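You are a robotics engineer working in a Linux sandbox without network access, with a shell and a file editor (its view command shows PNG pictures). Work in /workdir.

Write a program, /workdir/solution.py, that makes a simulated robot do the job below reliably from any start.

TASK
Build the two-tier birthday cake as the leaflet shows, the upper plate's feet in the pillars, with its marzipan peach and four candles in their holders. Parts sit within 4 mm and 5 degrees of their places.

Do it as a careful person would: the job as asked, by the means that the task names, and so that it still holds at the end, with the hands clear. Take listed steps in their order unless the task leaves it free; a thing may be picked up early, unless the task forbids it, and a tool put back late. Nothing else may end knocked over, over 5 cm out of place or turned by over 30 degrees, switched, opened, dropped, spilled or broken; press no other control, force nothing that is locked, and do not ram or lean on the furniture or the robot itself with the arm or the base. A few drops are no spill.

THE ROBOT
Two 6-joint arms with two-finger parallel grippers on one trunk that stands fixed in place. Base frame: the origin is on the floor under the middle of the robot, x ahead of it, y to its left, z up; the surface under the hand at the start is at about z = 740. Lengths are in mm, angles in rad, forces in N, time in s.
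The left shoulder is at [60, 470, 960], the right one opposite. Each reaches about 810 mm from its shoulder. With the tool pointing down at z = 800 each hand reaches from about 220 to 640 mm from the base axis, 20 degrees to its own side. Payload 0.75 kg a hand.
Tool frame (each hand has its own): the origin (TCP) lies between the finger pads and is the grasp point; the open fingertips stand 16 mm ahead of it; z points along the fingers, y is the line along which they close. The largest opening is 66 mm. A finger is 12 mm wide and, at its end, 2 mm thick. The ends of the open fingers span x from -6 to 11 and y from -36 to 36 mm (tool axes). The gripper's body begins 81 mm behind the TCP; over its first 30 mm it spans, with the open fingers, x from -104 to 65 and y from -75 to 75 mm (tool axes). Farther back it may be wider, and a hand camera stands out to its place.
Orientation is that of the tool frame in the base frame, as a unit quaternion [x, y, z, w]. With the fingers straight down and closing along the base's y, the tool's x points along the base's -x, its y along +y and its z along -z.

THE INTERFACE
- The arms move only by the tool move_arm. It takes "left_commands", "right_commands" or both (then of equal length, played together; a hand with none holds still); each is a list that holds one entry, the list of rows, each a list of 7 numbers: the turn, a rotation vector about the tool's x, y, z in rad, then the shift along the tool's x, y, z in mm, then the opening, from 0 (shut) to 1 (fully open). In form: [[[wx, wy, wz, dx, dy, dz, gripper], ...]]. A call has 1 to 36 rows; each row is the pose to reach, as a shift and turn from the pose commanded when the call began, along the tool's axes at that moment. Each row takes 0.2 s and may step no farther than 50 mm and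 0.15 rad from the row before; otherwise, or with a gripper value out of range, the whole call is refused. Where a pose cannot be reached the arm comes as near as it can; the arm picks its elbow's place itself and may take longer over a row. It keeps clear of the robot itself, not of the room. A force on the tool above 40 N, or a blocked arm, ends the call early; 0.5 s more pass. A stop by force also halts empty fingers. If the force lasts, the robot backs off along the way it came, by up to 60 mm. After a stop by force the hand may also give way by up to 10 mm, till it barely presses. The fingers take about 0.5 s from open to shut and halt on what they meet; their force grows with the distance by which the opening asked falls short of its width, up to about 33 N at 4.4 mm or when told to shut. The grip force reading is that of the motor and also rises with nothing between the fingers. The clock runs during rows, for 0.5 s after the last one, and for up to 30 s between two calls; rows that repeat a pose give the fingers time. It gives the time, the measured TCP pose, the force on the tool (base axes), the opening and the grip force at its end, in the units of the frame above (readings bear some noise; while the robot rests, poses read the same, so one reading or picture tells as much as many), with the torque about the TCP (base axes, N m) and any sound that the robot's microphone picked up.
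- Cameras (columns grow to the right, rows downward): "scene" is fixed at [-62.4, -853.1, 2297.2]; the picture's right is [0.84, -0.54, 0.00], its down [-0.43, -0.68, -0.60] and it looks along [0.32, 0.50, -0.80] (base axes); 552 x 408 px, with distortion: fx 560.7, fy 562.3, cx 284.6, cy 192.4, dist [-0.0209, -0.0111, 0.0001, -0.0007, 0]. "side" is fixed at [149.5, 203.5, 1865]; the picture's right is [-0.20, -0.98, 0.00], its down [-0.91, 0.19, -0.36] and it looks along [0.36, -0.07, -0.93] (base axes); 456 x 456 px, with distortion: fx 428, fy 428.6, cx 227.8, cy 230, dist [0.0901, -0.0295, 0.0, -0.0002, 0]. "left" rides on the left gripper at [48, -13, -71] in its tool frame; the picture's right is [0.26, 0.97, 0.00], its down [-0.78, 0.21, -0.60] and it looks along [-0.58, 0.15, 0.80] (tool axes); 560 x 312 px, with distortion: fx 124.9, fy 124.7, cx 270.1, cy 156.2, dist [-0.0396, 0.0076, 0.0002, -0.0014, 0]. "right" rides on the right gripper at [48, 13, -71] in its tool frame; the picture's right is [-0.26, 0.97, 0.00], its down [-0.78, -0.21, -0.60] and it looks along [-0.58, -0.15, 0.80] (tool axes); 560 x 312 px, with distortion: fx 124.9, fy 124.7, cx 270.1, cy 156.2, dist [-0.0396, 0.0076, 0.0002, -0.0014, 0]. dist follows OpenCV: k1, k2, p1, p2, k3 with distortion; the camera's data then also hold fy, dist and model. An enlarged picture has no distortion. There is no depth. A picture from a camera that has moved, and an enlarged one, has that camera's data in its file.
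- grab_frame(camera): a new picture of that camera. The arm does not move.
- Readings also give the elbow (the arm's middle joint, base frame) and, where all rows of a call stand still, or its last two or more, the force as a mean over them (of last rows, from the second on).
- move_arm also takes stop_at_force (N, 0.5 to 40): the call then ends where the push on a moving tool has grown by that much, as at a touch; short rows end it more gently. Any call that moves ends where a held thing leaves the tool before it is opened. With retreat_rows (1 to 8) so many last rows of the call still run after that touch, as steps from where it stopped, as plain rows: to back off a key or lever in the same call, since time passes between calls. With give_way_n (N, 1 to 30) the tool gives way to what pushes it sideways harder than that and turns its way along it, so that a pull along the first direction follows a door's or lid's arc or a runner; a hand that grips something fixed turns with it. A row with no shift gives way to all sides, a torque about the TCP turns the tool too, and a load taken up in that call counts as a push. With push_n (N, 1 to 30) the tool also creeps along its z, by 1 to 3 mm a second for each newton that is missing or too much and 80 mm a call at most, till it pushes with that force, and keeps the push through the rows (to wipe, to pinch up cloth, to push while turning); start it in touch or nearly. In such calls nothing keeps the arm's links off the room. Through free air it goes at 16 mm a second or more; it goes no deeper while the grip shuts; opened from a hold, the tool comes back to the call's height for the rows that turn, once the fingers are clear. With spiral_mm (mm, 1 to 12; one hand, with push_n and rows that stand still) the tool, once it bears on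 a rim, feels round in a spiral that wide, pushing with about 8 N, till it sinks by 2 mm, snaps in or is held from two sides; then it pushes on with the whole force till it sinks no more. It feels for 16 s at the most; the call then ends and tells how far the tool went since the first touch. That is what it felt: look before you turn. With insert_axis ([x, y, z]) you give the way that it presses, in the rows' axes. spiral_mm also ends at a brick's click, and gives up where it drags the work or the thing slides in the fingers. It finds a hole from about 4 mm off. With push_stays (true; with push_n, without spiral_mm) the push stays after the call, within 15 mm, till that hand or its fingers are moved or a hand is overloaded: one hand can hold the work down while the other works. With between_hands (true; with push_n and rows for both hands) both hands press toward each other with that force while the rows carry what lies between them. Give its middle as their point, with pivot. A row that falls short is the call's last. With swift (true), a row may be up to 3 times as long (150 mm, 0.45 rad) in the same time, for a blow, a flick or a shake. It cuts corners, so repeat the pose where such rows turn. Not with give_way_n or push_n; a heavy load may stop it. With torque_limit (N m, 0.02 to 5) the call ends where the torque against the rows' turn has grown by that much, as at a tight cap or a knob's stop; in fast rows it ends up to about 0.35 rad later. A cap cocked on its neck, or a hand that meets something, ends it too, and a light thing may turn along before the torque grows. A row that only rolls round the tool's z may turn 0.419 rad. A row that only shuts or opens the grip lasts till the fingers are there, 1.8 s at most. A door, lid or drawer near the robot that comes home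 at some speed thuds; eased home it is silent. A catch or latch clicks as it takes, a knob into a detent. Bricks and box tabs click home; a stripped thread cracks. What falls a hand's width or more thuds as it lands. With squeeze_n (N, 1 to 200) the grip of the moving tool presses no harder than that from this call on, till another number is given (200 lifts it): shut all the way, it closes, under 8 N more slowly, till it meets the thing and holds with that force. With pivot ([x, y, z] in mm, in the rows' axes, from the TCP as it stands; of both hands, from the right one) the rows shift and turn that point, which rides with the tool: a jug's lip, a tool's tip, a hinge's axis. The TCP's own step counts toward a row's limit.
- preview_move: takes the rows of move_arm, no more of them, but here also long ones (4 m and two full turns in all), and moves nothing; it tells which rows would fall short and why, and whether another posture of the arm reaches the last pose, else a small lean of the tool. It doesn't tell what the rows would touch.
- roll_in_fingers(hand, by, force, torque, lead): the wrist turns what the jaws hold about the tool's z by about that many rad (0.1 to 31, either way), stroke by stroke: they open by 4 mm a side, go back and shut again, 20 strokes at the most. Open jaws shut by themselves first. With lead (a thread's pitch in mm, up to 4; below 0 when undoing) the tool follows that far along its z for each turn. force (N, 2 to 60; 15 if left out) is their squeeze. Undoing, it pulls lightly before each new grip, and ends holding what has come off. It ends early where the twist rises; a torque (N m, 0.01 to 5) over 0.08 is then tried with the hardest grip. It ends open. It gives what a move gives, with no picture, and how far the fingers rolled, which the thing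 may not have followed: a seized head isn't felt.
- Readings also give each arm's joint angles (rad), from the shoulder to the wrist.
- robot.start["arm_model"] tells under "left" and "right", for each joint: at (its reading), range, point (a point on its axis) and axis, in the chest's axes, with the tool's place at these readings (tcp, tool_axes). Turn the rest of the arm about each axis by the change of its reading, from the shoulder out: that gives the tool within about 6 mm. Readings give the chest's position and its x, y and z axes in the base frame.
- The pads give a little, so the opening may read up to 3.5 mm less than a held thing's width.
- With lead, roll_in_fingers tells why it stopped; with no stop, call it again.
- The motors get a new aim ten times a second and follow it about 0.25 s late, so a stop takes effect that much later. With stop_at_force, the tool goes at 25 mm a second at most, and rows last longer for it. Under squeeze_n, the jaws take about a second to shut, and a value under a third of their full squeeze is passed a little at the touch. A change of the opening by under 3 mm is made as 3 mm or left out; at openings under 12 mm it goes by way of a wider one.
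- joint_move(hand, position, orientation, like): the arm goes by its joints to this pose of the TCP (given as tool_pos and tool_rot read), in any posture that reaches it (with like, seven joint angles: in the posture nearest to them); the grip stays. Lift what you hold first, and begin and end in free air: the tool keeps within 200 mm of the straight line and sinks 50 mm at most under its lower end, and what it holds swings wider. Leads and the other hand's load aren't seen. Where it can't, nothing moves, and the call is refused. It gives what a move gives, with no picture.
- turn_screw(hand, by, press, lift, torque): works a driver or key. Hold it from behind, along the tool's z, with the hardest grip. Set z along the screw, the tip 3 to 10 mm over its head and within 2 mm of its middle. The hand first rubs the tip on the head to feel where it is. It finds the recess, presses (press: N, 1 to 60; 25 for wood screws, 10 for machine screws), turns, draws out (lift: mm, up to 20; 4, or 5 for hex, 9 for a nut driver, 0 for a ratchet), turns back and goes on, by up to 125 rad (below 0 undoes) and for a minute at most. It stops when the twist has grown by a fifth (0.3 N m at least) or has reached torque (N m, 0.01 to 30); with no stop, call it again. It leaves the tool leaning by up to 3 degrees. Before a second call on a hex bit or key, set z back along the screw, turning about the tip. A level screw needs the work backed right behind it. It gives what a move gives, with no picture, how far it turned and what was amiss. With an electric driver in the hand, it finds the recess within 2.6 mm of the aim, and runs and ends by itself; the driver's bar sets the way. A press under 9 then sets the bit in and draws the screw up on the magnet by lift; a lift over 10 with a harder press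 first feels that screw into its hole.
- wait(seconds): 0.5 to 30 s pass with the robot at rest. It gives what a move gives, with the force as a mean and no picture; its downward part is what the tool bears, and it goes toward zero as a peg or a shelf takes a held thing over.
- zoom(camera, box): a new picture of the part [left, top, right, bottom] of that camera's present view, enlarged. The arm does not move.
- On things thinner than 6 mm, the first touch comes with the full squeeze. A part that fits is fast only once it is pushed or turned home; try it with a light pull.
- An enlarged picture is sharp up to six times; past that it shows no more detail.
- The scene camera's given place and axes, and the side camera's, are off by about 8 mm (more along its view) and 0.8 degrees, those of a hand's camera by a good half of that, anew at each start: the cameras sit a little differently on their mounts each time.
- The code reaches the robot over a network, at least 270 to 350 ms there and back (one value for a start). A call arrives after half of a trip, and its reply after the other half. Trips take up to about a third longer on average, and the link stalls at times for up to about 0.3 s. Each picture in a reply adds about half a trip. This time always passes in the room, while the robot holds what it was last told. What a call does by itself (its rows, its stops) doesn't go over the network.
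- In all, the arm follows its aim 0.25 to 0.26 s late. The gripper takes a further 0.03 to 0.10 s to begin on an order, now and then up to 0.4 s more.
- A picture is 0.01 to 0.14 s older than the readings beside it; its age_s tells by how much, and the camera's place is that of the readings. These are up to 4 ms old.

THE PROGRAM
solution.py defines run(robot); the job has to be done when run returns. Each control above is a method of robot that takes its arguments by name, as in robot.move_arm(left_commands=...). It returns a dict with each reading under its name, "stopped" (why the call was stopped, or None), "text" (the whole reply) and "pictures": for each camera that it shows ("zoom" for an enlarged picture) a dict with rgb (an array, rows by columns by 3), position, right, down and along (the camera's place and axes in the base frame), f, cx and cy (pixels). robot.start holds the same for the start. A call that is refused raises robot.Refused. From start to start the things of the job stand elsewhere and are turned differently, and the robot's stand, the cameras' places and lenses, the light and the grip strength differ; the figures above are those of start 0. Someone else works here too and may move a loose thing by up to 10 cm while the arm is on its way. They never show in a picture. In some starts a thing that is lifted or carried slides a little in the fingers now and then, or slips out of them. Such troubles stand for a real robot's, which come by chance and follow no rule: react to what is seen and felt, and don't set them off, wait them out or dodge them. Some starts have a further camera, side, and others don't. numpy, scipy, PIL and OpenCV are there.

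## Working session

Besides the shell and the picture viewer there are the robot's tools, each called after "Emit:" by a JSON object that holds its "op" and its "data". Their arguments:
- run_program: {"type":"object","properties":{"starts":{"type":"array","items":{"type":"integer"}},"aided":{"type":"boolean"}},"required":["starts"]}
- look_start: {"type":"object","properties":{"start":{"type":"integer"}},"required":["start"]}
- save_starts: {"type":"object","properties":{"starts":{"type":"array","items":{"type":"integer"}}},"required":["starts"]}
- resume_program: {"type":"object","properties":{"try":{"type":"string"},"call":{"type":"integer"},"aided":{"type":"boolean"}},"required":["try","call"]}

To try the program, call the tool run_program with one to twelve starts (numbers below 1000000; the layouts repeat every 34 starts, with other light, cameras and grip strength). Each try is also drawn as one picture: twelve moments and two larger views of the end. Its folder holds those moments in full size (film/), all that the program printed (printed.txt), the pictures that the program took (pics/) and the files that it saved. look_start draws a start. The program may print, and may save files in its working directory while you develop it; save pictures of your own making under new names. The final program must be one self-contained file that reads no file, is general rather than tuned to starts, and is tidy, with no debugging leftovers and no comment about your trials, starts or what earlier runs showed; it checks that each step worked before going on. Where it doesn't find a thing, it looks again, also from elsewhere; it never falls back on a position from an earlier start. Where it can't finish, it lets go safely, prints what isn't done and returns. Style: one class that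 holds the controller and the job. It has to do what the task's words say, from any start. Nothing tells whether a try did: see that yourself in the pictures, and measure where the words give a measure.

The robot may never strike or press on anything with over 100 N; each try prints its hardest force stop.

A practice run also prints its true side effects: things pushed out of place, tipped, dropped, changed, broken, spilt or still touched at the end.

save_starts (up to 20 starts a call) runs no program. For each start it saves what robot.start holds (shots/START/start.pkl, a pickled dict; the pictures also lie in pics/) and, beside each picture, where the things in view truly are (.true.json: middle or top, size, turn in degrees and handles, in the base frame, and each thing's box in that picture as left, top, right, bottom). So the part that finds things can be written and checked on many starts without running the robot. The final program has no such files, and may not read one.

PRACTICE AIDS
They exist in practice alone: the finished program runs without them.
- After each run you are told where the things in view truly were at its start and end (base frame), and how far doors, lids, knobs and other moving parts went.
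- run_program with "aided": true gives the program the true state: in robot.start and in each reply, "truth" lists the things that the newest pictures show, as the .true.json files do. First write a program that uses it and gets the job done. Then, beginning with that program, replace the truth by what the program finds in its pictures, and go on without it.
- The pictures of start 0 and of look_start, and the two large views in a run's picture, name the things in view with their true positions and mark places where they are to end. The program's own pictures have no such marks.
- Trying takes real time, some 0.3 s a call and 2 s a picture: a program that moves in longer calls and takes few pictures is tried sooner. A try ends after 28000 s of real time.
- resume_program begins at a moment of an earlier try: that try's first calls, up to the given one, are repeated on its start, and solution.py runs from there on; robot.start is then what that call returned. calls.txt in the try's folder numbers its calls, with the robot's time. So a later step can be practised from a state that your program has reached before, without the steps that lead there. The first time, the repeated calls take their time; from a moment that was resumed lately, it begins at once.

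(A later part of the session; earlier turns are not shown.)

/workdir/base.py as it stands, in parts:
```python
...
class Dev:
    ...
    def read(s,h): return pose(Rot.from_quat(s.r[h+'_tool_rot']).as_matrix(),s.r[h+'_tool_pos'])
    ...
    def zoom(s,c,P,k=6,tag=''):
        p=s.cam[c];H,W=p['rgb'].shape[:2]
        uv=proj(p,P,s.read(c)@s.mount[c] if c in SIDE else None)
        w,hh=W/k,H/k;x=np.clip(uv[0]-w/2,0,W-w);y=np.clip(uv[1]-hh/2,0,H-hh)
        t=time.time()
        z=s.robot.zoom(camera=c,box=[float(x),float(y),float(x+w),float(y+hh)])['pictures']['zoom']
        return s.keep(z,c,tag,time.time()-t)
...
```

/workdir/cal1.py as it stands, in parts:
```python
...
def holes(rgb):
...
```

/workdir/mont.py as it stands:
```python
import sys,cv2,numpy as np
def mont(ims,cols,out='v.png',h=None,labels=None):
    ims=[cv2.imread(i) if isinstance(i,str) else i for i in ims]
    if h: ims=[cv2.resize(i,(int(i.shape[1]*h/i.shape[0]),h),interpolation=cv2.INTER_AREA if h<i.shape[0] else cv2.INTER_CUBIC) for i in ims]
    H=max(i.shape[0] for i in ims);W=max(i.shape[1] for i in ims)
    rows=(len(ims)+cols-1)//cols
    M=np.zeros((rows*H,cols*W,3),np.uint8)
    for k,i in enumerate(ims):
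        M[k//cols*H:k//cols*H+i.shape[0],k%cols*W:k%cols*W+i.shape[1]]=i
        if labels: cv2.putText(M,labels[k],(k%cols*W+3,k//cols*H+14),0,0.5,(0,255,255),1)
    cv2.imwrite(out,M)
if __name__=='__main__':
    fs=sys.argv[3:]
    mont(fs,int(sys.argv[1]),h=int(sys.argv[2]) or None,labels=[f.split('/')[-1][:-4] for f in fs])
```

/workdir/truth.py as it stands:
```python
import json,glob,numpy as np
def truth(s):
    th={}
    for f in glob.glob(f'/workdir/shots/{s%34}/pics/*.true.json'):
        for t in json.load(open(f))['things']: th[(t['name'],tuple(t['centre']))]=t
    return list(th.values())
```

View /workdir/v.png

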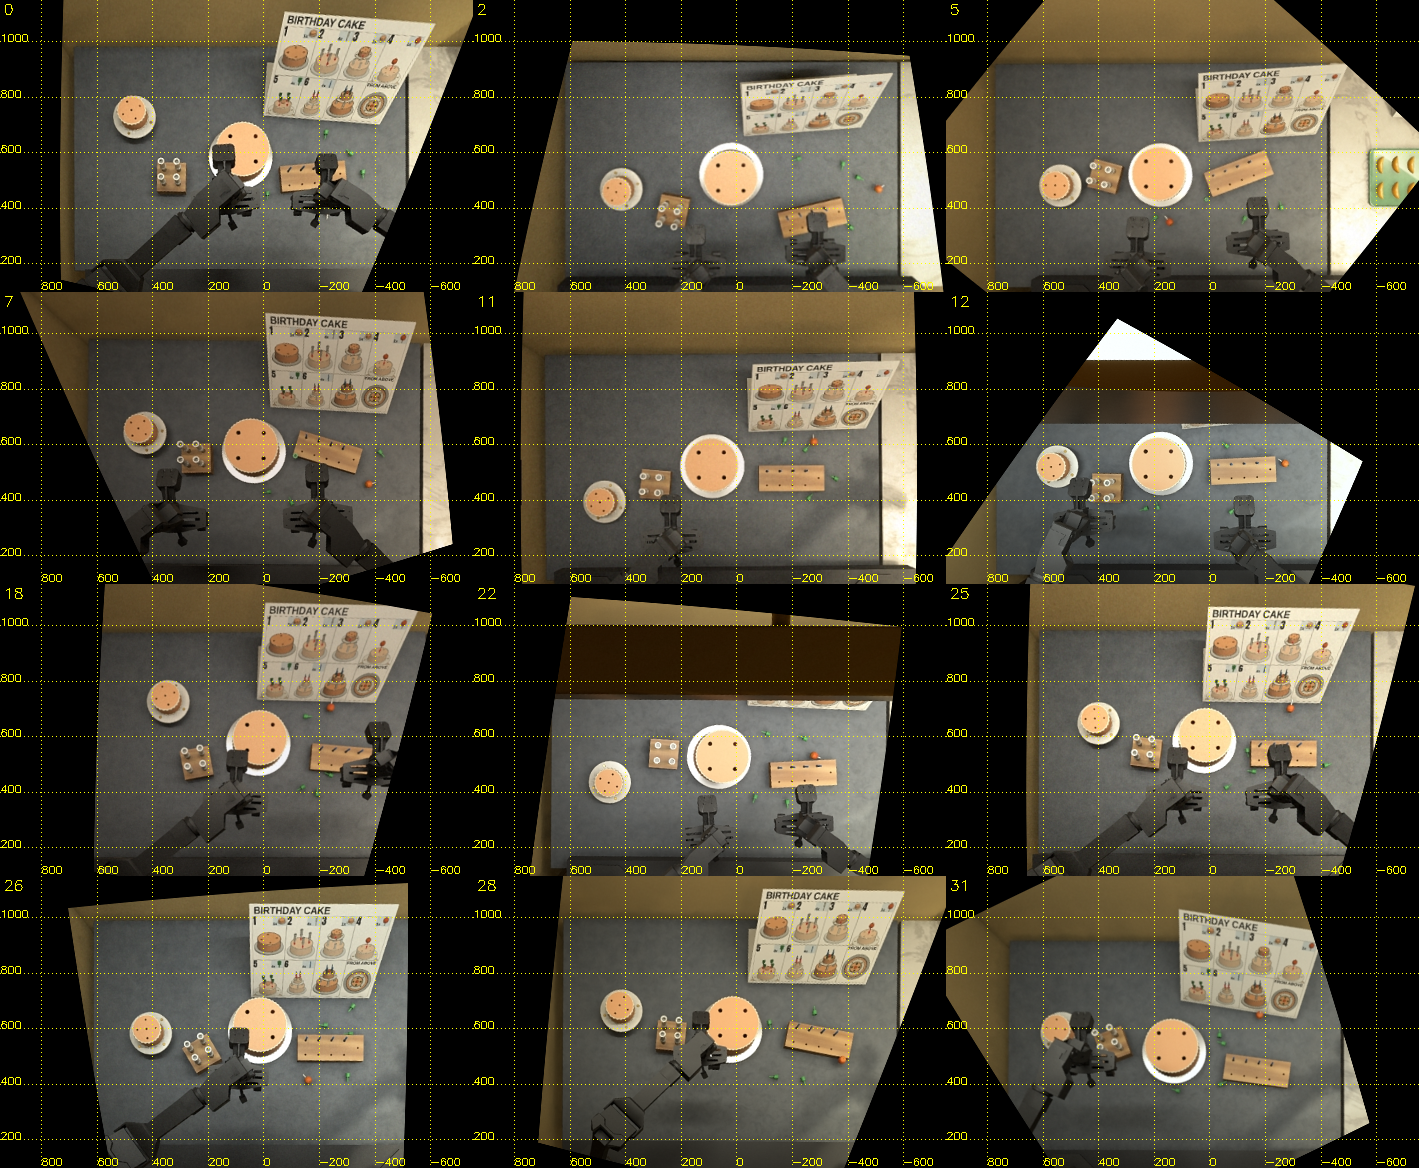

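```bash
cd /workdir
mkdir -p src; cat > build.py <<'E'
import glob,sys
t=''.join(open(f).read() for f in sorted(glob.glob('/workdir/src/*.py')))
open('/workdir/cake.py','w').write(t)
compile(t,'cake.py','exec')
E
cat > src/10_geometry.py <<'E'
"""Builds the two-tier birthday cake of the leaflet.

Lengths are in mm and angles in rad. Poses are 4 x 4 matrices in the base frame.
"""
import itertools
from types import SimpleNamespace as Record

import cv2
import numpy as np
from scipy import ndimage
from scipy.optimize import least_squares
from scipy.spatial.transform import Rotation

UP = np.array([0.0, 0.0, 1.0])
TABLE = 740.0

# The arms. The third of the seven joint readings is a dummy.
JOINTS = [0, 1, 3, 4, 5, 6]
UPPER_ARM, FOREARM, HAND, ELBOW_BEND = 305.85, 300.0, 199.7, 0.196
FRICTION = np.array([0.004, 0.018, 0.009, 0.005, 0.005, 0.005])
# Expected size of an arm's errors: joint offsets, sag, shift and tilt of its foot, camera mount.
ARM_SPREAD = np.r_[0.01, 0.01, 0.01, 0.04, 0.05, 0.07, 0.01, 0.01, [8.0] * 3, 0.004, 0.004, [7.0] * 3, [0.007] * 3]
CAMERA_SPREAD = np.r_[[15.0] * 3, [0.02] * 3]


def ring(radius, count, first=0.0, height=0.0):
    """Points spaced evenly on a level circle."""
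    angle = first + 2 * np.pi * np.arange(count) / count
    return np.c_[radius * np.cos(angle), radius * np.sin(angle), np.full(count, height)]


# Things that are known by the holes in their top; the origin of each is the middle of that top.
HOLES = {
    "large cake": Record(points=ring(60, 4, np.pi / 4), radius=7.7, top=822.0, size=75),
    "small cake": Record(points=np.vstack([ring(31, 4), np.zeros(3)]), radius=3.9, top=833.0, size=45),
}


# ---------------------------------------------------------------- geometry

def norm(v):
    return np.linalg.norm(v, axis=-1)


def unit(v):
    v = np.asarray(v, float)
    return v / np.maximum(norm(v), 1e-12)[..., None]


def turn(axis, angle):
    """Rotation matrices about the x, y or z axis (0, 1, 2)."""
    i, j = (axis + 1) % 3, (axis + 2) % 3
    matrix = np.zeros(np.shape(angle) + (3, 3))
    matrix[..., axis, axis] = 1
    matrix[..., i, i] = matrix[..., j, j] = np.cos(angle)
    matrix[..., j, i] = np.sin(angle)
    matrix[..., i, j] = -np.sin(angle)
    return matrix


def spin(vector):
    return cv2.Rodrigues(np.asarray(vector, float))[0]


def spin_of(matrix):
    return Rotation.from_matrix(matrix).as_rotvec()


def swing(a, b):
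    """The smallest rotation that takes direction a to direction b."""
    axis = np.cross(a, b)
    return spin(unit(axis if norm(axis) > 1e-9 else across(a)[0]) * angle_between(a, b))


def angle_between(a, b):
    return np.arctan2(norm(np.cross(a, b)), np.sum(np.multiply(a, b), axis=-1))


def across(axis):
    """Two unit vectors that are square to the axis and to each other."""
    first = unit(np.cross(UP if abs(axis[2]) < 0.95 else [0.0, 1.0, 0.0], axis))
    return np.array([first, np.cross(axis, first)])


def pose(rotation, position):
    matrix = np.zeros(np.broadcast_shapes(np.shape(rotation)[:-2], np.shape(position)[:-1]) + (4, 4))
    matrix[..., :3, :3], matrix[..., :3, 3], matrix[..., 3, 3] = rotation, position, 1
    return matrix


def shifted(frame, shift):
    return pose(frame[..., :3, :3], frame[..., :3, 3] + shift)


def nudged(frame, change):
    """The frame shifted by change[:3] and turned about its origin by change[3:]."""
    return pose(spin(change[3:]) @ frame[:3, :3], frame[:3, 3] + change[:3])


def outward(frame, points):
    """Points of a frame in the frame around it."""
    points = np.asarray(points, float)
    if points.ndim == 1:
        return frame[..., :3, :3] @ points + frame[..., :3, 3]
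    return points @ np.swapaxes(frame[..., :3, :3], -1, -2) + frame[..., None, :3, 3]


def inward(frame, points):
    """Points of the surrounding frame in the given one."""
    return (np.asarray(points, float) - frame[:3, 3]) @ frame[:3, :3]


def difference(goal, frame):
    """Shift and turn that lead from the frame to the goal."""
    return np.r_[goal[:3, 3] - frame[:3, 3], spin_of(goal[:3, :3] @ frame[:3, :3].T)]


def attitude(heading, slope, roll=0.0):
    """Tool axes for fingers that point along the heading and down by the slope."""
    return turn(2, heading) @ turn(1, np.pi / 2 + slope) @ turn(2, roll)


def bearing(vector):
    return np.arctan2(vector[..., 1], vector[..., 0])


def grid(*values):
    """Every combination of the values, as one flat array for each."""
    return [axis.ravel() for axis in np.meshgrid(*values, indexing="ij")]


# ---------------------------------------------------------------- arm kinematics

def links(arm, q):
    """Elbow, wrist and tool pose of the ideal arm."""
    waist = turn(2, arm.side * q[..., 0])
    elbow = arm.shoulder + UPPER_ARM * (waist @ turn(1, q[..., 1] + ELBOW_BEND))[..., 2]
    forearm = waist @ turn(1, q[..., 1] + q[..., 2])
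    wrist = elbow + FOREARM * forearm[..., 2]
    axes = forearm @ turn(2, arm.side * q[..., 3]) @ turn(1, q[..., 4]) @ turn(2, arm.side * q[..., 5])
    return elbow, wrist, pose(axes, wrist + HAND * axes[..., 2])


def joint_error(arm, q, errors):
    """How far the links stand from their motors: fixed offsets and sag under their own weight."""
    elbow, wrist, tool = links(arm, q)
    near = norm((elbow - arm.shoulder)[..., :2])
    far = norm(((wrist + tool[..., :3, 3]) / 2 - arm.shoulder)[..., :2])
    error = np.zeros_like(q) + errors[:6]
    error[..., 1] += errors[6] * ((far + 0.6 * near) / 600 - 1)
    error[..., 2] += errors[7] * ((far - near) / 350 - 1)
    return error


def footing(arm, errors):
    tilt = spin([errors[11], errors[12], 0])
    return pose(tilt, arm.shoulder - tilt @ arm.shoulder + errors[8:11])


def tool_pose(arm, q, errors=None):
    """Where the tool truly is at the motor angles q."""
    errors = arm.errors if errors is None else errors
    return footing(arm, errors) @ links(arm, q + joint_error(arm, q, errors))[2]


def posture(arm, tool):
    """Motor angles that truly bring the tool to the pose; not a number where it is out of reach."""
    tool = np.linalg.inv(footing(arm, arm.errors)) @ tool
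    wrist = tool[..., :3, 3] - HAND * tool[..., :3, 2] - arm.shoulder
    fold = (norm(wrist) ** 2 - UPPER_ARM ** 2 - FOREARM ** 2) / (2 * UPPER_ARM * FOREARM)
    fold = np.where(np.abs(fold) < 1, np.arccos(np.clip(fold, -1, 1)), np.nan)
    lean = (np.arctan2(norm(wrist[..., :2]), wrist[..., 2])
            - np.arctan2(FOREARM * np.sin(fold), UPPER_ARM + FOREARM * np.cos(fold)))
    rest = np.swapaxes(turn(2, bearing(wrist)) @ turn(1, lean + fold), -1, -2) @ tool[..., :3, :3]
    q = np.stack([arm.side * bearing(wrist), lean - ELBOW_BEND, fold + ELBOW_BEND,
                  arm.side * np.arctan2(rest[..., 1, 2], rest[..., 0, 2]),
                  np.arccos(np.clip(rest[..., 2, 2], -1, 1)),
                  arm.side * np.arctan2(rest[..., 2, 1], -rest[..., 2, 0])], axis=-1)
    return q - joint_error(arm, q, arm.errors)


def ease(arm, q):
    """How far a posture is from the joints' ends, a straight elbow and a straight wrist; below 0 is too near."""
    room = np.minimum(q - arm.lowest, arm.highest - q).min(axis=-1) - 0.07
    room = np.minimum(room, np.minimum(q[..., 2] - 0.45, q[..., 4] - 0.2))
    return np.nan_to_num(room, nan=-1.0)


E
cat > src/20_vision.py <<'E'
# ---------------------------------------------------------------- pictures

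def stated_pose(picture):
    axes = np.array([picture["right"], picture["down"], picture["along"]]).T
    return pose(Rotation.from_matrix(axes).as_matrix(), picture["position"])


def as_view(camera, picture, frame):
    return Record(camera=camera, pose=frame, rgb=picture["rgb"].astype(np.float32),
                  focal=np.array([picture["f"], picture.get("fy", picture["f"])]),
                  centre=np.array([picture["cx"], picture["cy"]]), bend=picture.get("dist", (0, 0))[:2])


def project(view, points, frame=None):
    """Pixels of points; frame stands in for the view's own pose."""
    local = inward(view.pose if frame is None else frame, points)
    flat = local[..., :2] / np.maximum(local[..., 2:], 1.0)
    square = np.minimum(np.sum(flat ** 2, axis=-1, keepdims=True), 8.0)
    return flat * (1 + view.bend[0] * square + view.bend[1] * square ** 2) * view.focal + view.centre


def rays(view, pixels):
    """Directions in which the pixels look."""
    flat = bent = (np.asarray(pixels, float) - view.centre) / view.focal
    for _ in range(6 if view.bend[0] else 0):
        square = np.sum(flat ** 2, axis=-1, keepdims=True)
        flat = bent / (1 + view.bend[0] * square + view.bend[1] * square ** 2)
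    return unit(np.concatenate([flat, np.ones_like(flat[..., :1])], axis=-1)) @ view.pose[:3, :3].T


def on_plane(view, pixels, origin, normal=UP):
    """Where the pixels' rays meet a plane."""
    eye, along = view.pose[:3, 3], rays(view, pixels)
    return eye + along * (np.dot(origin - eye, normal) / (along @ normal))[..., None]


def scale_at(view, point):
    """Pixels per mm at a point."""
    return view.focal[0] / max(inward(view.pose, point)[2], 10.0)


def in_picture(view, pixels, margin=0):
    size = np.array(view.rgb.shape[1::-1])
    return np.all((pixels >= margin) & (pixels <= size - 1 - margin), axis=-1)


def sample(image, pixels):
    return ndimage.map_coordinates(image, [pixels[..., 1], pixels[..., 0]], order=1, mode="nearest")


def fit_circle(points):
    """Centre, radius and misfit of the circle through most of the points."""
    keep = np.ones(len(points), bool)
    for _ in range(3):
        terms = np.linalg.lstsq(np.c_[2 * points[keep], np.ones(keep.sum())],
                                np.sum(points[keep] ** 2, axis=1), rcond=None)[0]
        distance = norm(points - terms[:2])
        miss = np.abs(distance - np.median(distance))
        keep = miss <= 3 * np.median(miss) + 1e-6
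    return terms[:2], np.median(distance), np.percentile(miss, 75)


def find_holes(view, plane, radius):
    """Pixels of the middles of dark round holes of that radius in a plane of icing or wood."""
    smooth = cv2.GaussianBlur(view.rgb, (0, 0), 0.7)
    light = smooth.sum(axis=2) + 1
    width = int(np.clip(4 * radius * scale_at(view, plane[:3, 3]), 9, 151)) | 1
    dark = light < 0.6 * cv2.morphologyEx(light, cv2.MORPH_CLOSE, np.ones((width, width), np.uint8))
    _, _, stats, middles = cv2.connectedComponentsWithStats(dark.astype(np.uint8))
    small = (stats[:, 4] >= 5) & (stats[:, 2:4].max(axis=1) < width)
    spokes, steps = ring(1.0, 36), radius * np.linspace(1.7, 0.3, 57)
    found = []
    for pixel in middles[small]:
        middle = inward(plane, on_plane(view, pixel, plane[:3, 3], plane[:3, 2]))
        around = project(view, outward(plane, middle + 1.55 * radius * spokes))
        if not in_picture(view, around).all():
            continue
        red, green, blue = smooth[tuple(np.round(around).astype(int).T[::-1])].T
        if np.mean((red > 1.1 * green) & (green > 1.1 * blue) & (red > 60)) < 0.85:
            continue
        for _ in range(2):
            level = sample(light, project(view, outward(plane, middle + steps[None, :, None] * spokes[:, None])))
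            level /= level[:, :10].mean(axis=1, keepdims=True)
            edge = middle + steps[np.argmax(level < 0.86, axis=1), None] * spokes
            middle[:2], size, misfit = fit_circle(edge[:, :2])
        if 0.72 < size / radius < 1.28 and misfit < 0.1 * radius:
            found.append(project(view, outward(plane, middle)))
    return np.reshape(found, (-1, 2))


def match_pattern(seen, pattern, least, tolerance):
    """Ways to lay a flat pattern on points in a plane: (pose, pattern indices, point indices), the fullest only."""
    matches = []
    for a, b in itertools.combinations(range(len(seen)), 2):
        for i, j in itertools.permutations(range(len(pattern)), 2):
            span, model = seen[b] - seen[a], pattern[j] - pattern[i]
            if abs(norm(span) - norm(model)) > tolerance:
                continue
            axes = turn(2, bearing(span) - bearing(model))
            frame = pose(axes, (seen[a] + seen[b] - axes @ (pattern[i] + pattern[j])) / 2)
            gaps = norm(outward(frame, pattern)[:, None] - seen)
            hit = np.flatnonzero(gaps.min(axis=1) < tolerance)
            if len(hit) >= least:
                matches.append((frame, hit, gaps.argmin(axis=1)[hit]))
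    most = max((len(match[1]) for match in matches), default=0)
    return [match for match in matches if len(match[1]) == most]


def sight(view, name, guess, least=4, slack=0.06):
    """The holes of a thing in a view, matched in the way that is nearest to its guessed pose; or None."""
    model = HOLES[name]
    pixels = find_holes(view, guess, model.radius)
    seen = inward(guess, on_plane(view, pixels, guess[:3, 3], guess[:3, 2]))
    nearest = np.argsort(norm(seen))[:12]
    matches = match_pattern(seen[nearest], model.points, least, slack * model.size)
    if not matches:
        return None
    frame, index, order = min(matches, key=lambda match: norm(outward(match[0], model.points) - model.points).sum())
    return Record(view=view, name=name, index=index, pixels=pixels[nearest][order], pose=guess @ frame)


E
cat > src/40_motion.py <<'E'
class CakeBuilder:
    """Controls the robot and builds the cake."""

    def __init__(self, robot):
        self.robot = robot
        self.reading = robot.start
        self.random = np.random.default_rng(0)
        self.lenses = {name: as_view(name, picture, stated_pose(picture))
                       for name, picture in robot.start["pictures"].items()}
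        self.arms = {name: self.new_arm(name, side) for name, side in (("left", -1), ("right", 1))}
        self.fixed = {name: np.zeros(6) for name in self.lenses if name not in self.arms}
        self.places = {}
        self.sightings = []
        for arm in self.arms.values():
            arm.command = self.joints(arm)

    def new_arm(self, name, side):
        model = self.robot.start["arm_model"][name]
        lowest, highest = np.array(model["range"])[JOINTS].T
        return Record(name=name, side=side, lowest=lowest, highest=highest,
                      shoulder=np.add(model["point"][1], np.round(self.reading["chest position"])),
                      mount=np.linalg.inv(self.read_pose(name)) @ self.lenses[name].pose,
                      errors=np.zeros(len(ARM_SPREAD)), bias=np.zeros(6), friction=FRICTION.copy(),
                      command=None, opening=66.0, load=None)

    # ------------------------------------------------------------ readings

    def read_pose(self, name):
        return pose(Rotation.from_quat(self.reading[name + "_tool_rot"]).as_matrix(), self.reading[name + "_tool_pos"])

    def joints(self, arm, picture=None):
        """Motor angles, from the coarse joint readings together with the read poses of tool and camera."""
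        q = np.array(self.reading[arm.name + "_joint angles"])[JOINTS]
        frames = links(arm, q + np.vstack([np.zeros(6), 1e-4 * np.eye(6)]))[2]
        weight = np.r_[[4.0] * 3, [900.0] * 3]
        slope = np.array([difference(frame, frames[0]) * weight / 1e-4 for frame in frames[1:]]).T
        poses = [self.read_pose(arm.name)]
        if picture is not None:
            poses.append(stated_pose(picture) @ np.linalg.inv(arm.mount))
        miss = sum(difference(frame, frames[0]) for frame in poses) * weight
        return q + np.linalg.solve(len(poses) * slope.T @ slope + np.eye(6) / 0.0006 ** 2, slope.T @ miss)

    def tool(self, arm):
        return tool_pose(arm, self.joints(arm))

    def gap(self, arm):
        return self.reading[arm.name + "_finger_gap"]

    def other(self, arm):
        return self.arms["left" if arm.name == "right" else "right"]

    # ------------------------------------------------------------ motion

    def play(self, arm, commands, **options):
        """Sends motor angles as rows of move_arm. Tells why the call was stopped, if it was."""
        frames, steps = [links(arm, arm.command)[2]], [arm.command]
        waiting = list(commands)[::-1]
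        while waiting:
            frame = links(arm, waiting[-1])[2]
            change = difference(frame, frames[-1])
            if norm(change[:3]) > 45 or norm(change[3:]) > 0.145 or np.abs(waiting[-1] - steps[-1]).max() > 0.2:
                waiting.append((waiting[-1] + steps[-1]) / 2)
            else:
                frames.append(frame)
                steps.append(waiting.pop())
        for first in range(0, len(frames) - 1, 20):
            local = np.linalg.inv(frames[first]) @ np.array(frames[first + 1:first + 21])
            rows = np.c_[spin_of(local[:, :3, :3]), local[:, :3, 3], np.full(len(local), arm.opening / 66)]
            self.reading = self.robot.move_arm(**{arm.name + "_commands": [rows.tolist()]}, **options)
            arm.command = steps[first + len(local)]
            if self.reading["stopped"]:
                return self.reading["stopped"]
        return None

    def drive(self, arm, path, learn=True):
        """Follows motor angles, leading each joint by its friction, and comes to rest without strain."""
        path = np.vstack([self.joints(arm), path])
        ways = np.clip(np.diff(path, axis=0) / 0.0006, -1, 1)
        commands = list(path[1:] + arm.bias + ways * arm.friction)
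        stopped = self.play(arm, commands + [commands[-1]] * 2 + [path[-1] + arm.bias])
        if learn and not stopped:
            miss = np.clip(path[-1] - self.joints(arm), -0.03, 0.03)
            arm.bias += 0.5 * miss
            arm.friction = np.clip(arm.friction + 0.3 * miss * ways[-1], 0.3 * FRICTION, 2 * FRICTION)
        return stopped

    def settle(self, arm, goal, tolerance=0.5, tries=8):
        """Repeats a short move until the tool rests at the goal."""
        for _ in range(tries):
            miss = difference(goal, self.tool(arm))
            if norm(miss[:3]) < tolerance and norm(miss[3:]) < 0.02 * tolerance:
                break
            self.drive(arm, [posture(arm, goal)])

    # ------------------------------------------------------------ cameras

    def camera_pose(self, camera, q=None, errors=None):
        if camera in self.fixed:
            return nudged(self.lenses[camera].pose, self.fixed[camera] if errors is None else errors)
        arm = self.arms[camera]
        errors = arm.errors if errors is None else errors
        return tool_pose(arm, self.joints(arm) if q is None else q, errors) @ nudged(arm.mount, errors[13:])

    def look(self, camera, points=None, margin=0.0):
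        """A new view, enlarged to the points and a margin round them; None where they are out of sight."""
        lens = self.lenses[camera]
        if points is None:
            picture = self.robot.grab_frame(camera=camera)["pictures"][camera]
        else:
            frame, points = self.camera_pose(camera), np.atleast_2d(points)
            middle = points.mean(axis=0)
            if inward(frame, middle)[2] < 20 or not in_picture(lens, project(lens, middle, frame)):
                return None
            reach = margin * np.vstack([frame[:3, :3].T, -frame[:3, :3].T])
            pixels = project(lens, (points[:, None] + reach).reshape(-1, 3), frame)
            size = np.array(lens.rgb.shape[1::-1])
            span = size * np.clip((np.ptp(pixels, axis=0) / size).max(), 1 / 6, 0.9)
            corner = np.clip((pixels.min(axis=0) + pixels.max(axis=0) - span) / 2, 0, size - span)
            picture = self.robot.zoom(camera=camera, box=np.r_[corner, corner + span].tolist())["pictures"]["zoom"]
        q = self.joints(self.arms[camera], picture) if camera in self.arms else None
        view = as_view(camera, picture, self.camera_pose(camera, q))
        view.joints = q
        return view

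    def adjust(self):
        """Fits the errors of arms and cameras, and the places of the things, to all sightings of holes."""
        cameras = list(self.lenses)
        names = sorted({seen.name for seen in self.sightings})
        spreads = [ARM_SPREAD if camera in self.arms else CAMERA_SPREAD for camera in cameras]
        spreads += [np.array([100.0, 100.0, 0.3, 1.0])] * len(names)
        cuts = np.cumsum([len(spread) for spread in spreads])[:-1]
        spread = np.concatenate(spreads)
        groups = [[seen for seen in self.sightings if seen.view.camera == camera] for camera in cameras]

        def unpack(x):
            values = np.split(x * spread, cuts)
            return values, {name: nudged(self.places[name], np.r_[value[:3], 0, 0, value[3]])
                            for name, value in zip(names, values[len(cameras):])}

        def misfit(x):
            values, places = unpack(x)
            points = {name: outward(places[name], HOLES[name].points) for name in names}
            misses = [x]
            for camera, errors, group in zip(cameras, values, groups):
                if camera in self.fixed:
                    frames = [self.camera_pose(camera, errors=errors)] * len(group)
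                else:
                    frames = self.camera_pose(camera, np.reshape([seen.view.joints for seen in group], (-1, 6)), errors)
                for seen, frame in zip(group, frames):
                    miss = (project(seen.view, points[seen.name][seen.index], frame) - seen.pixels).ravel()
                    miss /= 0.3 + 0.15 * scale_at(seen.view, seen.pose[:3, 3])
                    misses.append(miss / (1 + np.mean(miss ** 2) / 4) ** 0.25)
            return np.concatenate(misses)

        for name in names:
            self.places[name][2, 3] = HOLES[name].top
        first = [self.arms[camera].errors if camera in self.arms else self.fixed[camera] for camera in cameras]
        result = least_squares(misfit, np.concatenate(first + [np.zeros(4 * len(names))]) / spread,
                               method="lm", ftol=1e-5)
        values, places = unpack(result.x)
        self.places.update(places)
        for camera, errors in zip(cameras, values):
            if camera in self.arms:
                self.arms[camera].errors = errors
            else:
                self.fixed[camera] = errors
        return np.sqrt(np.mean(result.fun[len(spread):] ** 2))

E
python3 build.py
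cat > dev.py <<'E'
import sys,pickle,time,traceback,copy
from cake import *
import cake
np.set_printoptions(precision=2,suppress=True,linewidth=200)
R=np.radians
class Dev(CakeBuilder):
    def __init__(s,robot):
        s.views=[];s.tag='';s.log=[]
        super().__init__(robot)
        s.L,s.R=s.arms['left'],s.arms['right']
    def look(s,*a,**k):
        v=super().look(*a,**k)
        if v is not None:
            w=copy.copy(v);w.rgb=v.rgb.astype(np.uint8);w.tag=s.tag;w.tools={n:s.tool(a) for n,a in s.arms.items()};w.gaps={n:s.gap(a) for n,a in s.arms.items()};s.views.append(w)
        return v
    def goq(s,arm,q):
        q0=s.joints(arm);n=int(np.abs(q-q0).max()/.12)+1
        st=s.drive(arm,np.linspace(q0,q,n+1)[1:])
        if st: print('STOP',st,s.reading['text'])
    def go(s,arm,T):
        q=posture(arm,T)
        if ease(arm,q)<-.1: print('unreachable',T[:3,3],q);return False
        s.goq(arm,q);return True
    def line(s,arm,T,step=8,learn=True):
        T0=s.tool(arm);d=difference(T,T0);n=int(max(norm(d[:3])/step,norm(d[3:])/.1))+1
        st=s.drive(arm,[posture(arm,nudged(T0,d*k/n)) for k in range(1,n+1)],learn)
        if st: print('STOP',st,s.reading['text'])
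    def grip(s,arm,w,**k):
        arm.opening=w;st=s.play(arm,[arm.command]*3,**k);print('grip',w,s.gap(arm),s.reading[arm.name+'_grip_force'],st)
    def true(s,name,near=None):
        r=s.robot.grab_frame(camera='scene')['truth']+s.robot.grab_frame(camera='side')['truth']
        L=[t for t in r if t['name']==name]
        if near is None: return L
        return min(L,key=lambda t:norm(np.array(t['centre'])-near)) if L else None
    def see(s,cam,name,margin=25,slack=.06):
        v=s.look(cam,outward(s.places[name],HOLES[name].points),margin)
        o=v and sight(v,name,s.places[name],slack=slack)
        if o: s.sightings.append(o)
        return o
    def quickcal(s,tr):
        for t in tr:
            if t['name'] in HOLES: s.places[t['name']]=pose(turn(2,R(t['yaw'])),[*t['centre'][:2],HOLES[t['name']].top])
        s.park={a.name:pose(attitude(0,R(70)),[330,-a.side*430,1030]) for a in s.arms.values()}
        for a in s.arms.values(): s.go(a,s.park[a.name])
        s.tag='cal'
        for c in s.fixed:
            for n in s.places: print(c,n,bool(s.see(c,n,50,.1)))
        C=s.places['large cake'][:3,3]
        for a in s.arms.values():
            N=600;r=s.random
            A=attitude(bearing(C-a.shoulder)+r.uniform(-1,1,N),r.uniform(.4,1.5,N),r.uniform(-2,2,N))
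            T=pose(A,C-A[...,2]*r.uniform(110,260,(N,1))+A[...,0]*10);Q=posture(a,T)
            ok=(ease(a,Q)>.05)&(T[:,2,3]>920)&(T[:,0,3]<C[0]);Q=Q[ok];ch=[s.joints(a)]
            for k in range(12): ch.append(Q[np.argmax(np.min(norm((Q[:,None]-np.array(ch))*[3,3,2,1,1,.5]),axis=1))])
            ch=ch[1:];n=0
            while ch:
                q=ch.pop(int(np.argmin(np.abs(np.array(ch)-s.joints(a)).max(1))));s.goq(a,q)
                o=s.see(a.name,'large cake',45 if n<2 else 22,.25 if n<3 else .08);n+=bool(o)
                if o and n<=3: s.adjust()
                o2=a.name=='left' and n>3 and s.see(a.name,'small cake',20,.1)
                print(a.name,bool(o),bool(o2),end='; ')
            s.go(a,s.park[a.name])
        t=time.process_time();print('\nfit',s.adjust(),time.process_time()-t)
        for a in s.arms.values(): print(a.errors/ARM_SPREAD,a.bias*1000,a.friction*1000)
        print(s.fixed,{k:(v[:3,3],np.degrees(bearing(v[:3,0]))) for k,v in s.places.items()})
    def save(s):
        d={k:v for k,v in s.__dict__.items() if k not in('robot',)}
        for o in d['sightings']: o.view.rgb=o.view.rgb.astype(np.uint8)
        pickle.dump(d,open('state.pkl','wb'))
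E
cat > solution.py <<'E'
import sys,os; sys.path.insert(0,'/workdir')
from dev import *
from truth import truth
def run(robot):
    s=Dev(robot);tr=truth(int(os.getcwd().split('start')[-1]))
    try:
        s.quickcal(tr)
        a=s.L;T=pose(attitude(R(-30),R(50)),[540,100,950]);s.go(a,T)
        for k in range(14):
            T=shifted(T,s.random.normal(0,1,3)*(1 if k%2 else 8));e=[]
            for i in range(4):
                s.drive(a,[posture(a,T)]);d=difference(T,s.tool(a));e.append('%.2f/%.2f'%(norm(d[:3]),np.degrees(norm(d[3:]))))
            print(e,((posture(a,T)-s.joints(a))*1000).round(1),(a.bias*1000).round(),(a.friction*1000).round(1))
        s.go(a,s.park['left'])
        a=s.R;eye=s.camera_pose('scene')[:3,3];P=np.array([480,-200,980.]);v=unit(P-eye)
        for tag,ax in (('side',1),('top',0)):
            best=[]
            for an in np.arange(0,6.28,.1):
              for sg in (1,-1):
                z=across(v).T@[np.cos(an),np.sin(an)]
                A=np.c_[np.cross(sg*v,z),sg*v,z] if ax==1 else np.c_[sg*v,np.cross(z,sg*v),z]
                best.append((min(ease(a,posture(a,pose(A,P))),.4)-.1*z[2],pose(A,P)))
            T=max(best,key=lambda b:b[0])[1];s.go(a,T);s.settle(a,T)
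            for w in (66,20,0):
                s.grip(a,w);s.tag=tag+str(w);s.look('scene',outward(T,[0,0,-25]),10);s.look('scene',outward(T,[-10,0,-80]),120)
        C=s.places['large cake'][:3,3];s.go(a,s.park['right'])
        a=s.L;s.go(a,pose(attitude(R(-40),R(45),R(160)),C+[-20,20,130]));s.go(a,pose(attitude(R(-40),R(45),R(160)),C+[0,0,60]))
        for w in (66,30,0):
            s.grip(a,w);s.tag='own'+str(w);s.look('left',outward(s.tool(a),[[0,w/2,5],[0,-w/2,5]]),15)
    finally: s.save()
E
```

```text
(no output)
```

Emit:
{"op": "run_program", "data": {"starts": [13,20], "aided": true}}

```text
start 13: the program ran to its end; ended at 367 s after 176 calls; force stops 0; side effects: none; picture: runs/006_start13/film.png
truly, at the start (base frame, mm): cake pillar middle [533.0, 293.0, 803.0], turned -102.0 degrees; cake pillar middle [523.0, 244.0, 803.0], turned -102.0 degrees; cake pillar middle [582.0, 282.0, 803.0], turned -102.0 degrees; cake pillar middle [572.0, 233.0, 803.0], turned -102.0 degrees; small cake middle [599.0, 428.0, 804.0], turned -91.0 degrees; candle holder middle [643.0, -231.0, 748.0], turned 145.0 degrees; birthday candle middle [569.0, -138.0, 776.0], turned -92.0 degrees; candle holder middle [527.0, -414.0, 748.0], turned 98.0 degrees; birthday candle middle [567.0, -183.0, 776.0], turned -92.0 degrees; candle holder middle [562.0, -422.0, 748.0], turned 116.0 degrees; birthday candle middle [565.0, -228.0, 776.0], turned -92.0 degrees; candle holder middle [457.0, -389.0, 748.0], turned 93.0 degrees; birthday candle middle [564.0, -273.0, 776.0], turned -92.0 degrees; marzipan peach middle [386.0, -246.0, 749.0], turned 137.0 degrees; large cake middle [579.0, 30.0, 781.0], turned -90.0 degrees; pillar block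 middle [552.0, 263.0, 760.0], turned -102.0 degrees
truly, at the end (base frame, mm): cake pillar middle [533.0, 293.0, 803.0], turned -102.0 degrees; cake pillar middle [523.0, 244.0, 803.0], turned -102.0 degrees; cake pillar middle [582.0, 282.0, 803.0], turned -102.0 degrees; cake pillar middle [572.0, 233.0, 803.0], turned -102.0 degrees; small cake middle [599.0, 428.0, 804.0], turned -91.0 degrees; candle holder middle [643.0, -231.0, 748.0], turned 145.0 degrees; birthday candle middle [569.0, -138.0, 776.0], turned -92.0 degrees; candle holder middle [527.0, -414.0, 748.0], turned 98.0 degrees; birthday candle middle [567.0, -183.0, 776.0], turned -92.0 degrees; candle holder middle [562.0, -422.0, 748.0], turned 116.0 degrees; birthday candle middle [565.0, -228.0, 776.0], turned -92.0 degrees; candle holder middle [457.0, -389.0, 748.0], turned 93.0 degrees; birthday candle middle [564.0, -273.0, 776.0], turned -92.0 degrees; marzipan peach middle [386.0, -246.0, 749.0], turned 137.0 degrees; large cake middle [579.0, 30.0, 781.0], turned -90.0 degrees; pillar block middle [552.0, 263.0, 760.0], turned -102.0 degrees
   2.48, -11.98,  -0.  ,   0.  ,  -0.  ])} {'small cake': (array([599.98, 424.87, 832.88]), np.float64(-91.40543163799909)), 'large cake': (array([579.34,  27.52, 822.13]), np.float64(-90.09274296407219))}
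['11.55/1.26', '3.09/0.32', '0.96/0.21', '0.94/0.24'] [-0.9  0.2  1.7  2.5 -0.4 -6.3] [  1. -10.  -2.  -9.  -2.   4.] [ 3.  15.5  5.2  2.7  7.7  4.6]
['1.97/0.30', '0.58/0.14', '1.39/0.33', '0.43/0.29'] [-0.1  1.2 -1.8 -1.   3.3 -3.7] [  0.  -9.   2. -11.  -3.   5.] [ 3.1 15.6  7.6  2.3  5.8  2.3]
['3.25/0.39', '0.74/0.31', '1.43/0.12', '1.36/0.42'] [-1.   2.3 -2.7  2.7 -4.5  2.2] [  1. -10.  -2.  -7.  -2.   4.] [ 3.2 17.6  4.8  2.3  1.5  1.5]
['1.37/0.19', '0.94/0.24', '1.40/0.46', '0.89/0.28'] [-0.5  0.4  0.5 -3.6 -5.1  4.3] [  1.  -8.  -2. -10.  -3.   9.] [ 2.9 18.5  5.2  2.6  1.5  2.8]
['1.64/0.27', '1.06/0.20', '1.27/0.22', '0.99/0.17'] [ 0.7 -1.4  0.4 -1.1 -1.8  1.6] [  1. -10.  -2. -10.  -2.   6.] [ 3.3 19.   5.2  1.8  1.8  4.2]
['1.76/0.37', '1.00/0.27', '0.97/0.05', '0.57/0.34'] [ 0.9 -0.1  1.7 -5.9 -0.4 11.1] [  1. -10.   0. -14.  -3.  10.] [ 2.6 19.1  5.9  4.4  1.6  6.1]
['1.07/0.44', '0.74/0.17', '0.56/0.29', '1.26/0.35'] [  0.3   0.9   0.7 -12.4   0.6  11.9] [  2.  -9.  -0. -17.  -2.  13.] [ 2.7 18.8  5.9  5.2  1.6  5.1]
['2.20/0.32', '0.42/0.36', '0.36/0.26', '0.70/0.09'] [ 1.3  0.5  0.  -1.8 -1.9  2.1] [  2.  -9.  -2. -20.  -5.  15.] [ 2.6 18.8  6.9  3.   2.1  2.1]
['0.38/0.26', '1.38/0.41', '0.92/0.19', '0.40/0.18'] [ 0.9  0.5 -0.4 -2.   1.3 -0.4] [  3.  -9.  -2. -20.   1.  14.] [ 3.2 18.2  6.1  6.3  2.7  3.6]
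['0.58/0.42', '0.77/0.25', '0.51/0.19', '1.40/0.32'] [-0.3 -1.7  1.  -1.8 -4.8  0.8] [  1. -10.  -1. -13.  -2.   7.] [ 2.8 17.4  5.4  1.5  1.5  4.3]
['0.50/0.30', '1.90/0.45', '0.37/0.27', '0.46/0.29'] [ 0.2  0.2  1.5  1.4 -3.7  3.5] [  1.  -9.   1. -13.  -3.   8.] [ 3.3 17.5  5.3  4.1  1.5  7. ]
['1.06/0.44', '0.50/0.28', '0.34/0.12', '0.54/0.37'] [ -0.3   0.2   0.8   5.4  -2.9 -10.3] [  2.  -9.   2. -13.  -4.   4.] [ 3.2 17.5  5.1  2.4  1.5  1.5]
['1.60/0.45', '0.73/0.22', '0.63/0.13', '0.58/0.20'] [ 0.3 -0.  -0.1 -6.1 -1.   4.6] [  1.  -9.  -1. -13.  -3.   9.] [ 2.7 18.4  6.8  4.   2.4  4.1]
['1.21/0.28', '0.62/0.17', '0.78/0.19', '0.66/0.13'] [-0.   1.1 -0.3  3.5 -0.5 -1.9] [  1.  -9.  -0. -12.  -2.   8.] [ 2.7 19.8  7.7  2.6  2.2  1.9]
grip 66 65.9 0.0 None
grip 20 19.5 0.0 None
grip 0 0.0 17.1 None
grip 66 65.6 0.1 None
grip 20 19.8 0.0 None
grip 0 0.0 17.2 None
grip 66 65.9 0.0 None
grip 30 30.1 0.0 None
grip 0 0.0 17.6 None

start 20: the program ran to its end; ended at 368 s after 183 calls; force stops 0; side effects: none; picture: runs/006_start20/film.png
truly, at the start (base frame, mm): cake pillar middle [428.0, 344.0, 803.0], turned -117.0 degrees; cake pillar middle [405.0, 300.0, 803.0], turned -117.0 degrees; cake pillar middle [472.0, 321.0, 803.0], turned -117.0 degrees; cake pillar middle [449.0, 277.0, 803.0], turned -117.0 degrees; small cake middle [635.0, 451.0, 804.0], turned -58.0 degrees; candle holder middle [603.0, -272.0, 748.0], turned 136.0 degrees; birthday candle middle [509.0, -113.0, 776.0], turned -90.0 degrees; candle holder middle [556.0, -157.0, 748.0], turned 124.0 degrees; birthday candle middle [509.0, -158.0, 776.0], turned -90.0 degrees; candle holder middle [410.0, -287.0, 747.0], turned 175.0 degrees; birthday candle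 middle [509.0, -203.0, 776.0], turned -90.0 degrees; candle holder middle [386.0, -240.0, 748.0], turned -21.0 degrees; birthday candle middle [509.0, -248.0, 776.0], turned -90.0 degrees; marzipan peach middle [419.0, -223.0, 761.0], turned -27.0 degrees; large cake middle [529.0, 80.0, 781.0], turned -90.0 degrees; candle block middle [484.0, -200.0, 753.0], turned -90.0 degrees
truly, at the end (base frame, mm): cake pillar middle [428.0, 344.0, 803.0], turned -117.0 degrees; cake pillar middle [405.0, 300.0, 803.0], turned -117.0 degrees; cake pillar middle [472.0, 321.0, 803.0], turned -117.0 degrees; cake pillar middle [449.0, 277.0, 803.0], turned -117.0 degrees; small cake middle [635.0, 451.0, 804.0], turned -58.0 degrees; candle holder middle [603.0, -272.0, 748.0], turned 136.0 degrees; birthday candle middle [509.0, -113.0, 776.0], turned -90.0 degrees; candle holder middle [556.0, -157.0, 748.0], turned 124.0 degrees; birthday candle middle [509.0, -158.0, 776.0], turned -90.0 degrees; candle holder middle [410.0, -287.0, 747.0], turned 175.0 degrees; birthday candle middle [509.0, -203.0, 776.0], turned -90.0 degrees; candle holder middle [386.0, -240.0, 748.0], turned -21.0 degrees; birthday candle middle [509.0, -248.0, 776.0], turned -90.0 degrees; marzipan peach middle [419.0, -223.0, 761.0], turned -27.0 degrees; large cake middle [529.0, 80.0, 781.0], turned -90.0 degrees; pillar block middle [439.0, 311.0, 760.0], turned -117.0 degrees
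0.01]), 'side': array([ 9.  ,  7.08, -3.75,  0.01, -0.01,  0.01])} {'small cake': (array([641.74, 449.88, 832.9 ]), np.float64(-57.92337136806168)), 'large cake': (array([535.35,  78.71, 822.1 ]), np.float64(-90.05698910317001))}
['12.72/1.46', '4.51/0.37', '1.06/0.12', '1.02/0.23'] [-1.1  0.5  0.2  4.2  2.8 -4.2] [  1. -14.   1.  -4.  -4.   3.] [ 2.8 20.9  8.1  3.6  7.7  1.5]
['1.35/0.27', '0.74/0.14', '1.14/0.44', '2.62/0.43'] [ 0.1  1.  -5.2 -3.  -2.9  2.9] [  1. -13.  -1.  -9.  -6.   8.] [ 3.  21.3  5.6  2.4  6.3  2.4]
['3.52/0.67', '1.63/0.43', '0.59/0.30', '1.26/0.21'] [ -1.8  -0.1  -4.9   8.4   5.8 -11.4] [ -0. -12.   1.  -4.  -5.  -1.] [ 2.9 21.   7.8  4.   3.4  4.9]
['1.19/0.46', '0.89/0.42', '0.45/0.11', '1.37/0.10'] [ 1.5  1.  -5.9  0.4  6.1  1.7] [ -0. -11.  -0.  -6.  -5.   2.] [ 3.1 21.6  5.6  2.4  1.6  2.7]
['2.44/0.09', '2.55/0.32', '1.07/0.17', '1.22/0.34'] [-0.3 -0.1 -0.9 -7.1 -1.1  9.1] [ 1. -7. -2. -9. -6.  6.] [ 2.3 21.   6.6  1.5  1.5  1.5]
['1.09/0.20', '1.46/0.38', '0.56/0.13', '1.51/0.29'] [-1.4  0.9 -1.1 -5.6  0.4  6.5] [ 1. -8. -1. -6. -3.  5.] [ 2.3 21.5  7.1  1.8  1.9  1.5]
['1.65/0.17', '1.33/0.12', '1.17/0.28', '0.78/0.24'] [-0.4 -0.5  1.6 -5.4 -4.1  4.5] [  1. -10.   3. -11.  -6.   7.] [ 2.5 22.5  8.5  1.5  1.5  1.5]
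['1.16/0.23', '0.40/0.20', '1.09/0.11', '1.18/0.20'] [-0.5  0.2  2.9  5.6 -2.7 -6.9] [  0. -10.   1.  -5.  -5.   0.] [ 2.6 21.7  7.3  4.1  1.5  4.9]
['0.64/0.27', '2.38/0.39', '1.52/0.18', '0.69/0.13'] [ 1.5  1.6 -1.1 -5.5  1.1  5.5] [  1. -14.   3. -12.  -7.  10.] [ 1.7 21.   7.1  1.5  2.3  1.9]
['1.00/0.20', '1.43/0.18', '1.84/0.26', '0.98/0.32'] [ 0.9  0.8 -2.7 -2.1  0.1 -2.8] [  2. -10.  -0. -12.  -7.  10.] [ 1.7 23.3  7.8  1.5  3.4  3.2]
['1.27/0.25', '0.40/0.22', '1.86/0.16', '0.30/0.17'] [ 0.3  0.1  0.5 -4.8 -1.8  2.8] [  1. -11.   3. -13.  -7.   9.] [ 2.4 22.9  5.5  3.5  3.3  5.7]
['0.47/0.08', '1.27/0.44', '0.24/0.17', '0.24/0.16'] [-0.1 -0.1  0.8 -1.6 -2.3  3.5] [  1. -11.   3.  -6.  -6.   2.] [ 2.5 22.8  5.   2.6  3.6  2.1]
['1.31/0.38', '0.91/0.23', '1.34/0.23', '1.04/0.23'] [-0.   0.7  0.8  6.2 -0.2 -6.6] [  1. -10.   2.  -5.  -8.   1.] [ 2.5 23.   4.3  1.5  1.6  1.5]
['0.99/0.25', '0.89/0.29', '1.40/0.31', '1.52/0.29'] [-2.7  0.4 -1.4  2.2 -1.3  0.6] [-1. -9. -1. -5. -5.  2.] [ 1.9 23.   5.5  2.9  1.9  1.7]
grip 66 65.9 0.0 None
grip 20 19.9 0.0 None
grip 0 0.0 26.2 None
grip 66 65.9 0.0 None
grip 20 19.9 0.0 None
grip 0 0.0 25.8 None
grip 66 65.9 0.1 None
grip 30 30.0 0.1 None
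grip 0 0.0 26.0 None
```

```bash
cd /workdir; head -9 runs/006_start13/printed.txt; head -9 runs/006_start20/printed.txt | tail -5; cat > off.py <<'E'
from dev import *
from mont import mont
import glob
def load(run):
    d=pickle.load(open(glob.glob(f'/workdir/runs/{run}/state.pkl')[0],'rb'))
    s=Dev.__new__(Dev);s.__dict__.update(d)
    for v in s.views: v.rgb=v.rgb.astype(np.float32)
    return s
def planeview(v,O,U,V,ur,vr,k,step,gamma=1):
    a,b=np.meshgrid(np.arange(*ur,1/k),np.arange(*vr,1/k))
    uv=project(v,O+a[...,None]*U+b[...,None]*V).astype(np.float32)
    im=cv2.remap((255*(v.rgb[:,:,::-1]/255)**gamma).astype(np.uint8),uv[...,0],uv[...,1],cv2.INTER_CUBIC)
    for x in range(int(np.ceil(ur[0]/step))*step,ur[1],step): c=int(round((x-ur[0])*k));im[::5,c]=(0,255,255);cv2.putText(im,str(x),(c,im.shape[0]-3),0,.35,(0,255,255))
    for y in range(int(np.ceil(vr[0]/step))*step,vr[1],step): r=int(round((y-vr[0])*k));im[r,::5]=(0,255,255);cv2.putText(im,str(y),(0,r),0,.35,(0,255,255))
    return im
E
python3 - <<'E'
from off import *
s=load('006_start13');V={}
for v in s.views: V.setdefault(v.tag,[]).append(v)
ims=[]
for tag,ax in (('side0',0),('top66',1),('top0',1)):
    v=V[tag][1];T=v.tools['right'];ims.append(planeview(v,T[:3,3],T[:3,2],T[:3,ax],(-220,30),(-125,100),2.2,20,.5))
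for tag,ax in (('side0',0),('top20',1),('top0',1)):
    v=V[tag][0];T=v.tools['right'];ims.append(planeview(v,T[:3,3],T[:3,2],T[:3,ax],(-75,25),(-45,45),5.5,10,.5))
mont(ims,3)
E
```

```text
scene small cake True
scene large cake True
side small cake True
side large cake True
left True False; left True False; left True False; left True False; left True False; left True False; left True True; left True True; left True False; left True False; left True False; left True True; right True False; right True False; right True False; right True False; right True False; right True False; right True False; right True False; right True False; right True False; right True False; right True False; 
fit 0.5317484030831194 0.48089841
[-0.66 -0.4  -0.73  0.84 -0.18 -0.12 -0.23 -0.4  -0.23  0.24 -0.2  -0.58  1.21  0.07  0.45  0.47  0.3  -0.09 -0.01] [  8.6    3.46  -3.96 -14.16   2.69  12.87] [ 1.2   9.76  4.12  1.5   6.53 10.  ]
[-0.88  0.13  0.49  0.54  0.37 -0.14 -0.17 -0.17  0.53 -0.27 -0.02  0.18 -1.09 -0.08 -0.11  0.2   0.23  0.58 -0.01] [ 1.93 -0.33 -1.13 -5.5  -0.93  1.52] [1.2  8.89 2.96 1.5  3.12 7.87]
{'scene': array([-6.69, -1.52, -4.17,  0.  ,  0.  , -0.  ]), 'side': array([ -1.54,   2.48, -11.98,  -0.  ,   0.  ,  -0.  ])} {'small cake': (array([599.98, 424.87, 832.88]), np.float64(-91.40543163799909)), 'large cake': (array([579.34,  27.52, 822.13]), np.float64(-90.09274296407219))}
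left True False; left True False; left True False; left True False; left True False; left False False; left True False; left True True; left True True; left True False; left True False; left True False; right True False; right True False; right True False; right True False; right True False; right True False; right True False; right True False; right True False; right True False; right True False; right True False; 
fit 0.6072915269016983 0.3312939850000003
[ 0.19  1.6  -0.81  0.08 -0.75  1.17 -0.01 -0.11 -0.26  0.02 -0.04 -0.43 -2.78 -0.04 -1.01 -0.07  0.22 -0.87 -0.07] [  7.23   1.3   -3.32 -12.1    1.25  11.77] [ 1.2  11.94  9.13  1.5   7.59  1.5 ]
[-0.01  0.01 -0.42 -0.04 -0.79  0.95 -0.07 -0.52 -0.37 -0.04 -0.05  0.31  0.49  1.24 -0.36 -1.77 -0.63  0.57  0.13] [ 8.22 -1.63 -0.78 -7.73  1.24  8.3 ] [ 1.2  14.53  6.63  1.5   2.36 10.  ]
{'scene': array([ 8.76, -6.49,  9.76,  0.01, -0.  , -0.01]), 'side': array([ 9.  ,  7.08, -3.75,  0.01, -0.01,  0.01])} {'small cake': (array([641.74, 449.88, 832.9 ]), np.float64(-57.92337136806168)), 'large cake': (array([535.35,  78.71, 822.1 ]), np.float64(-90.05698910317001))}
```

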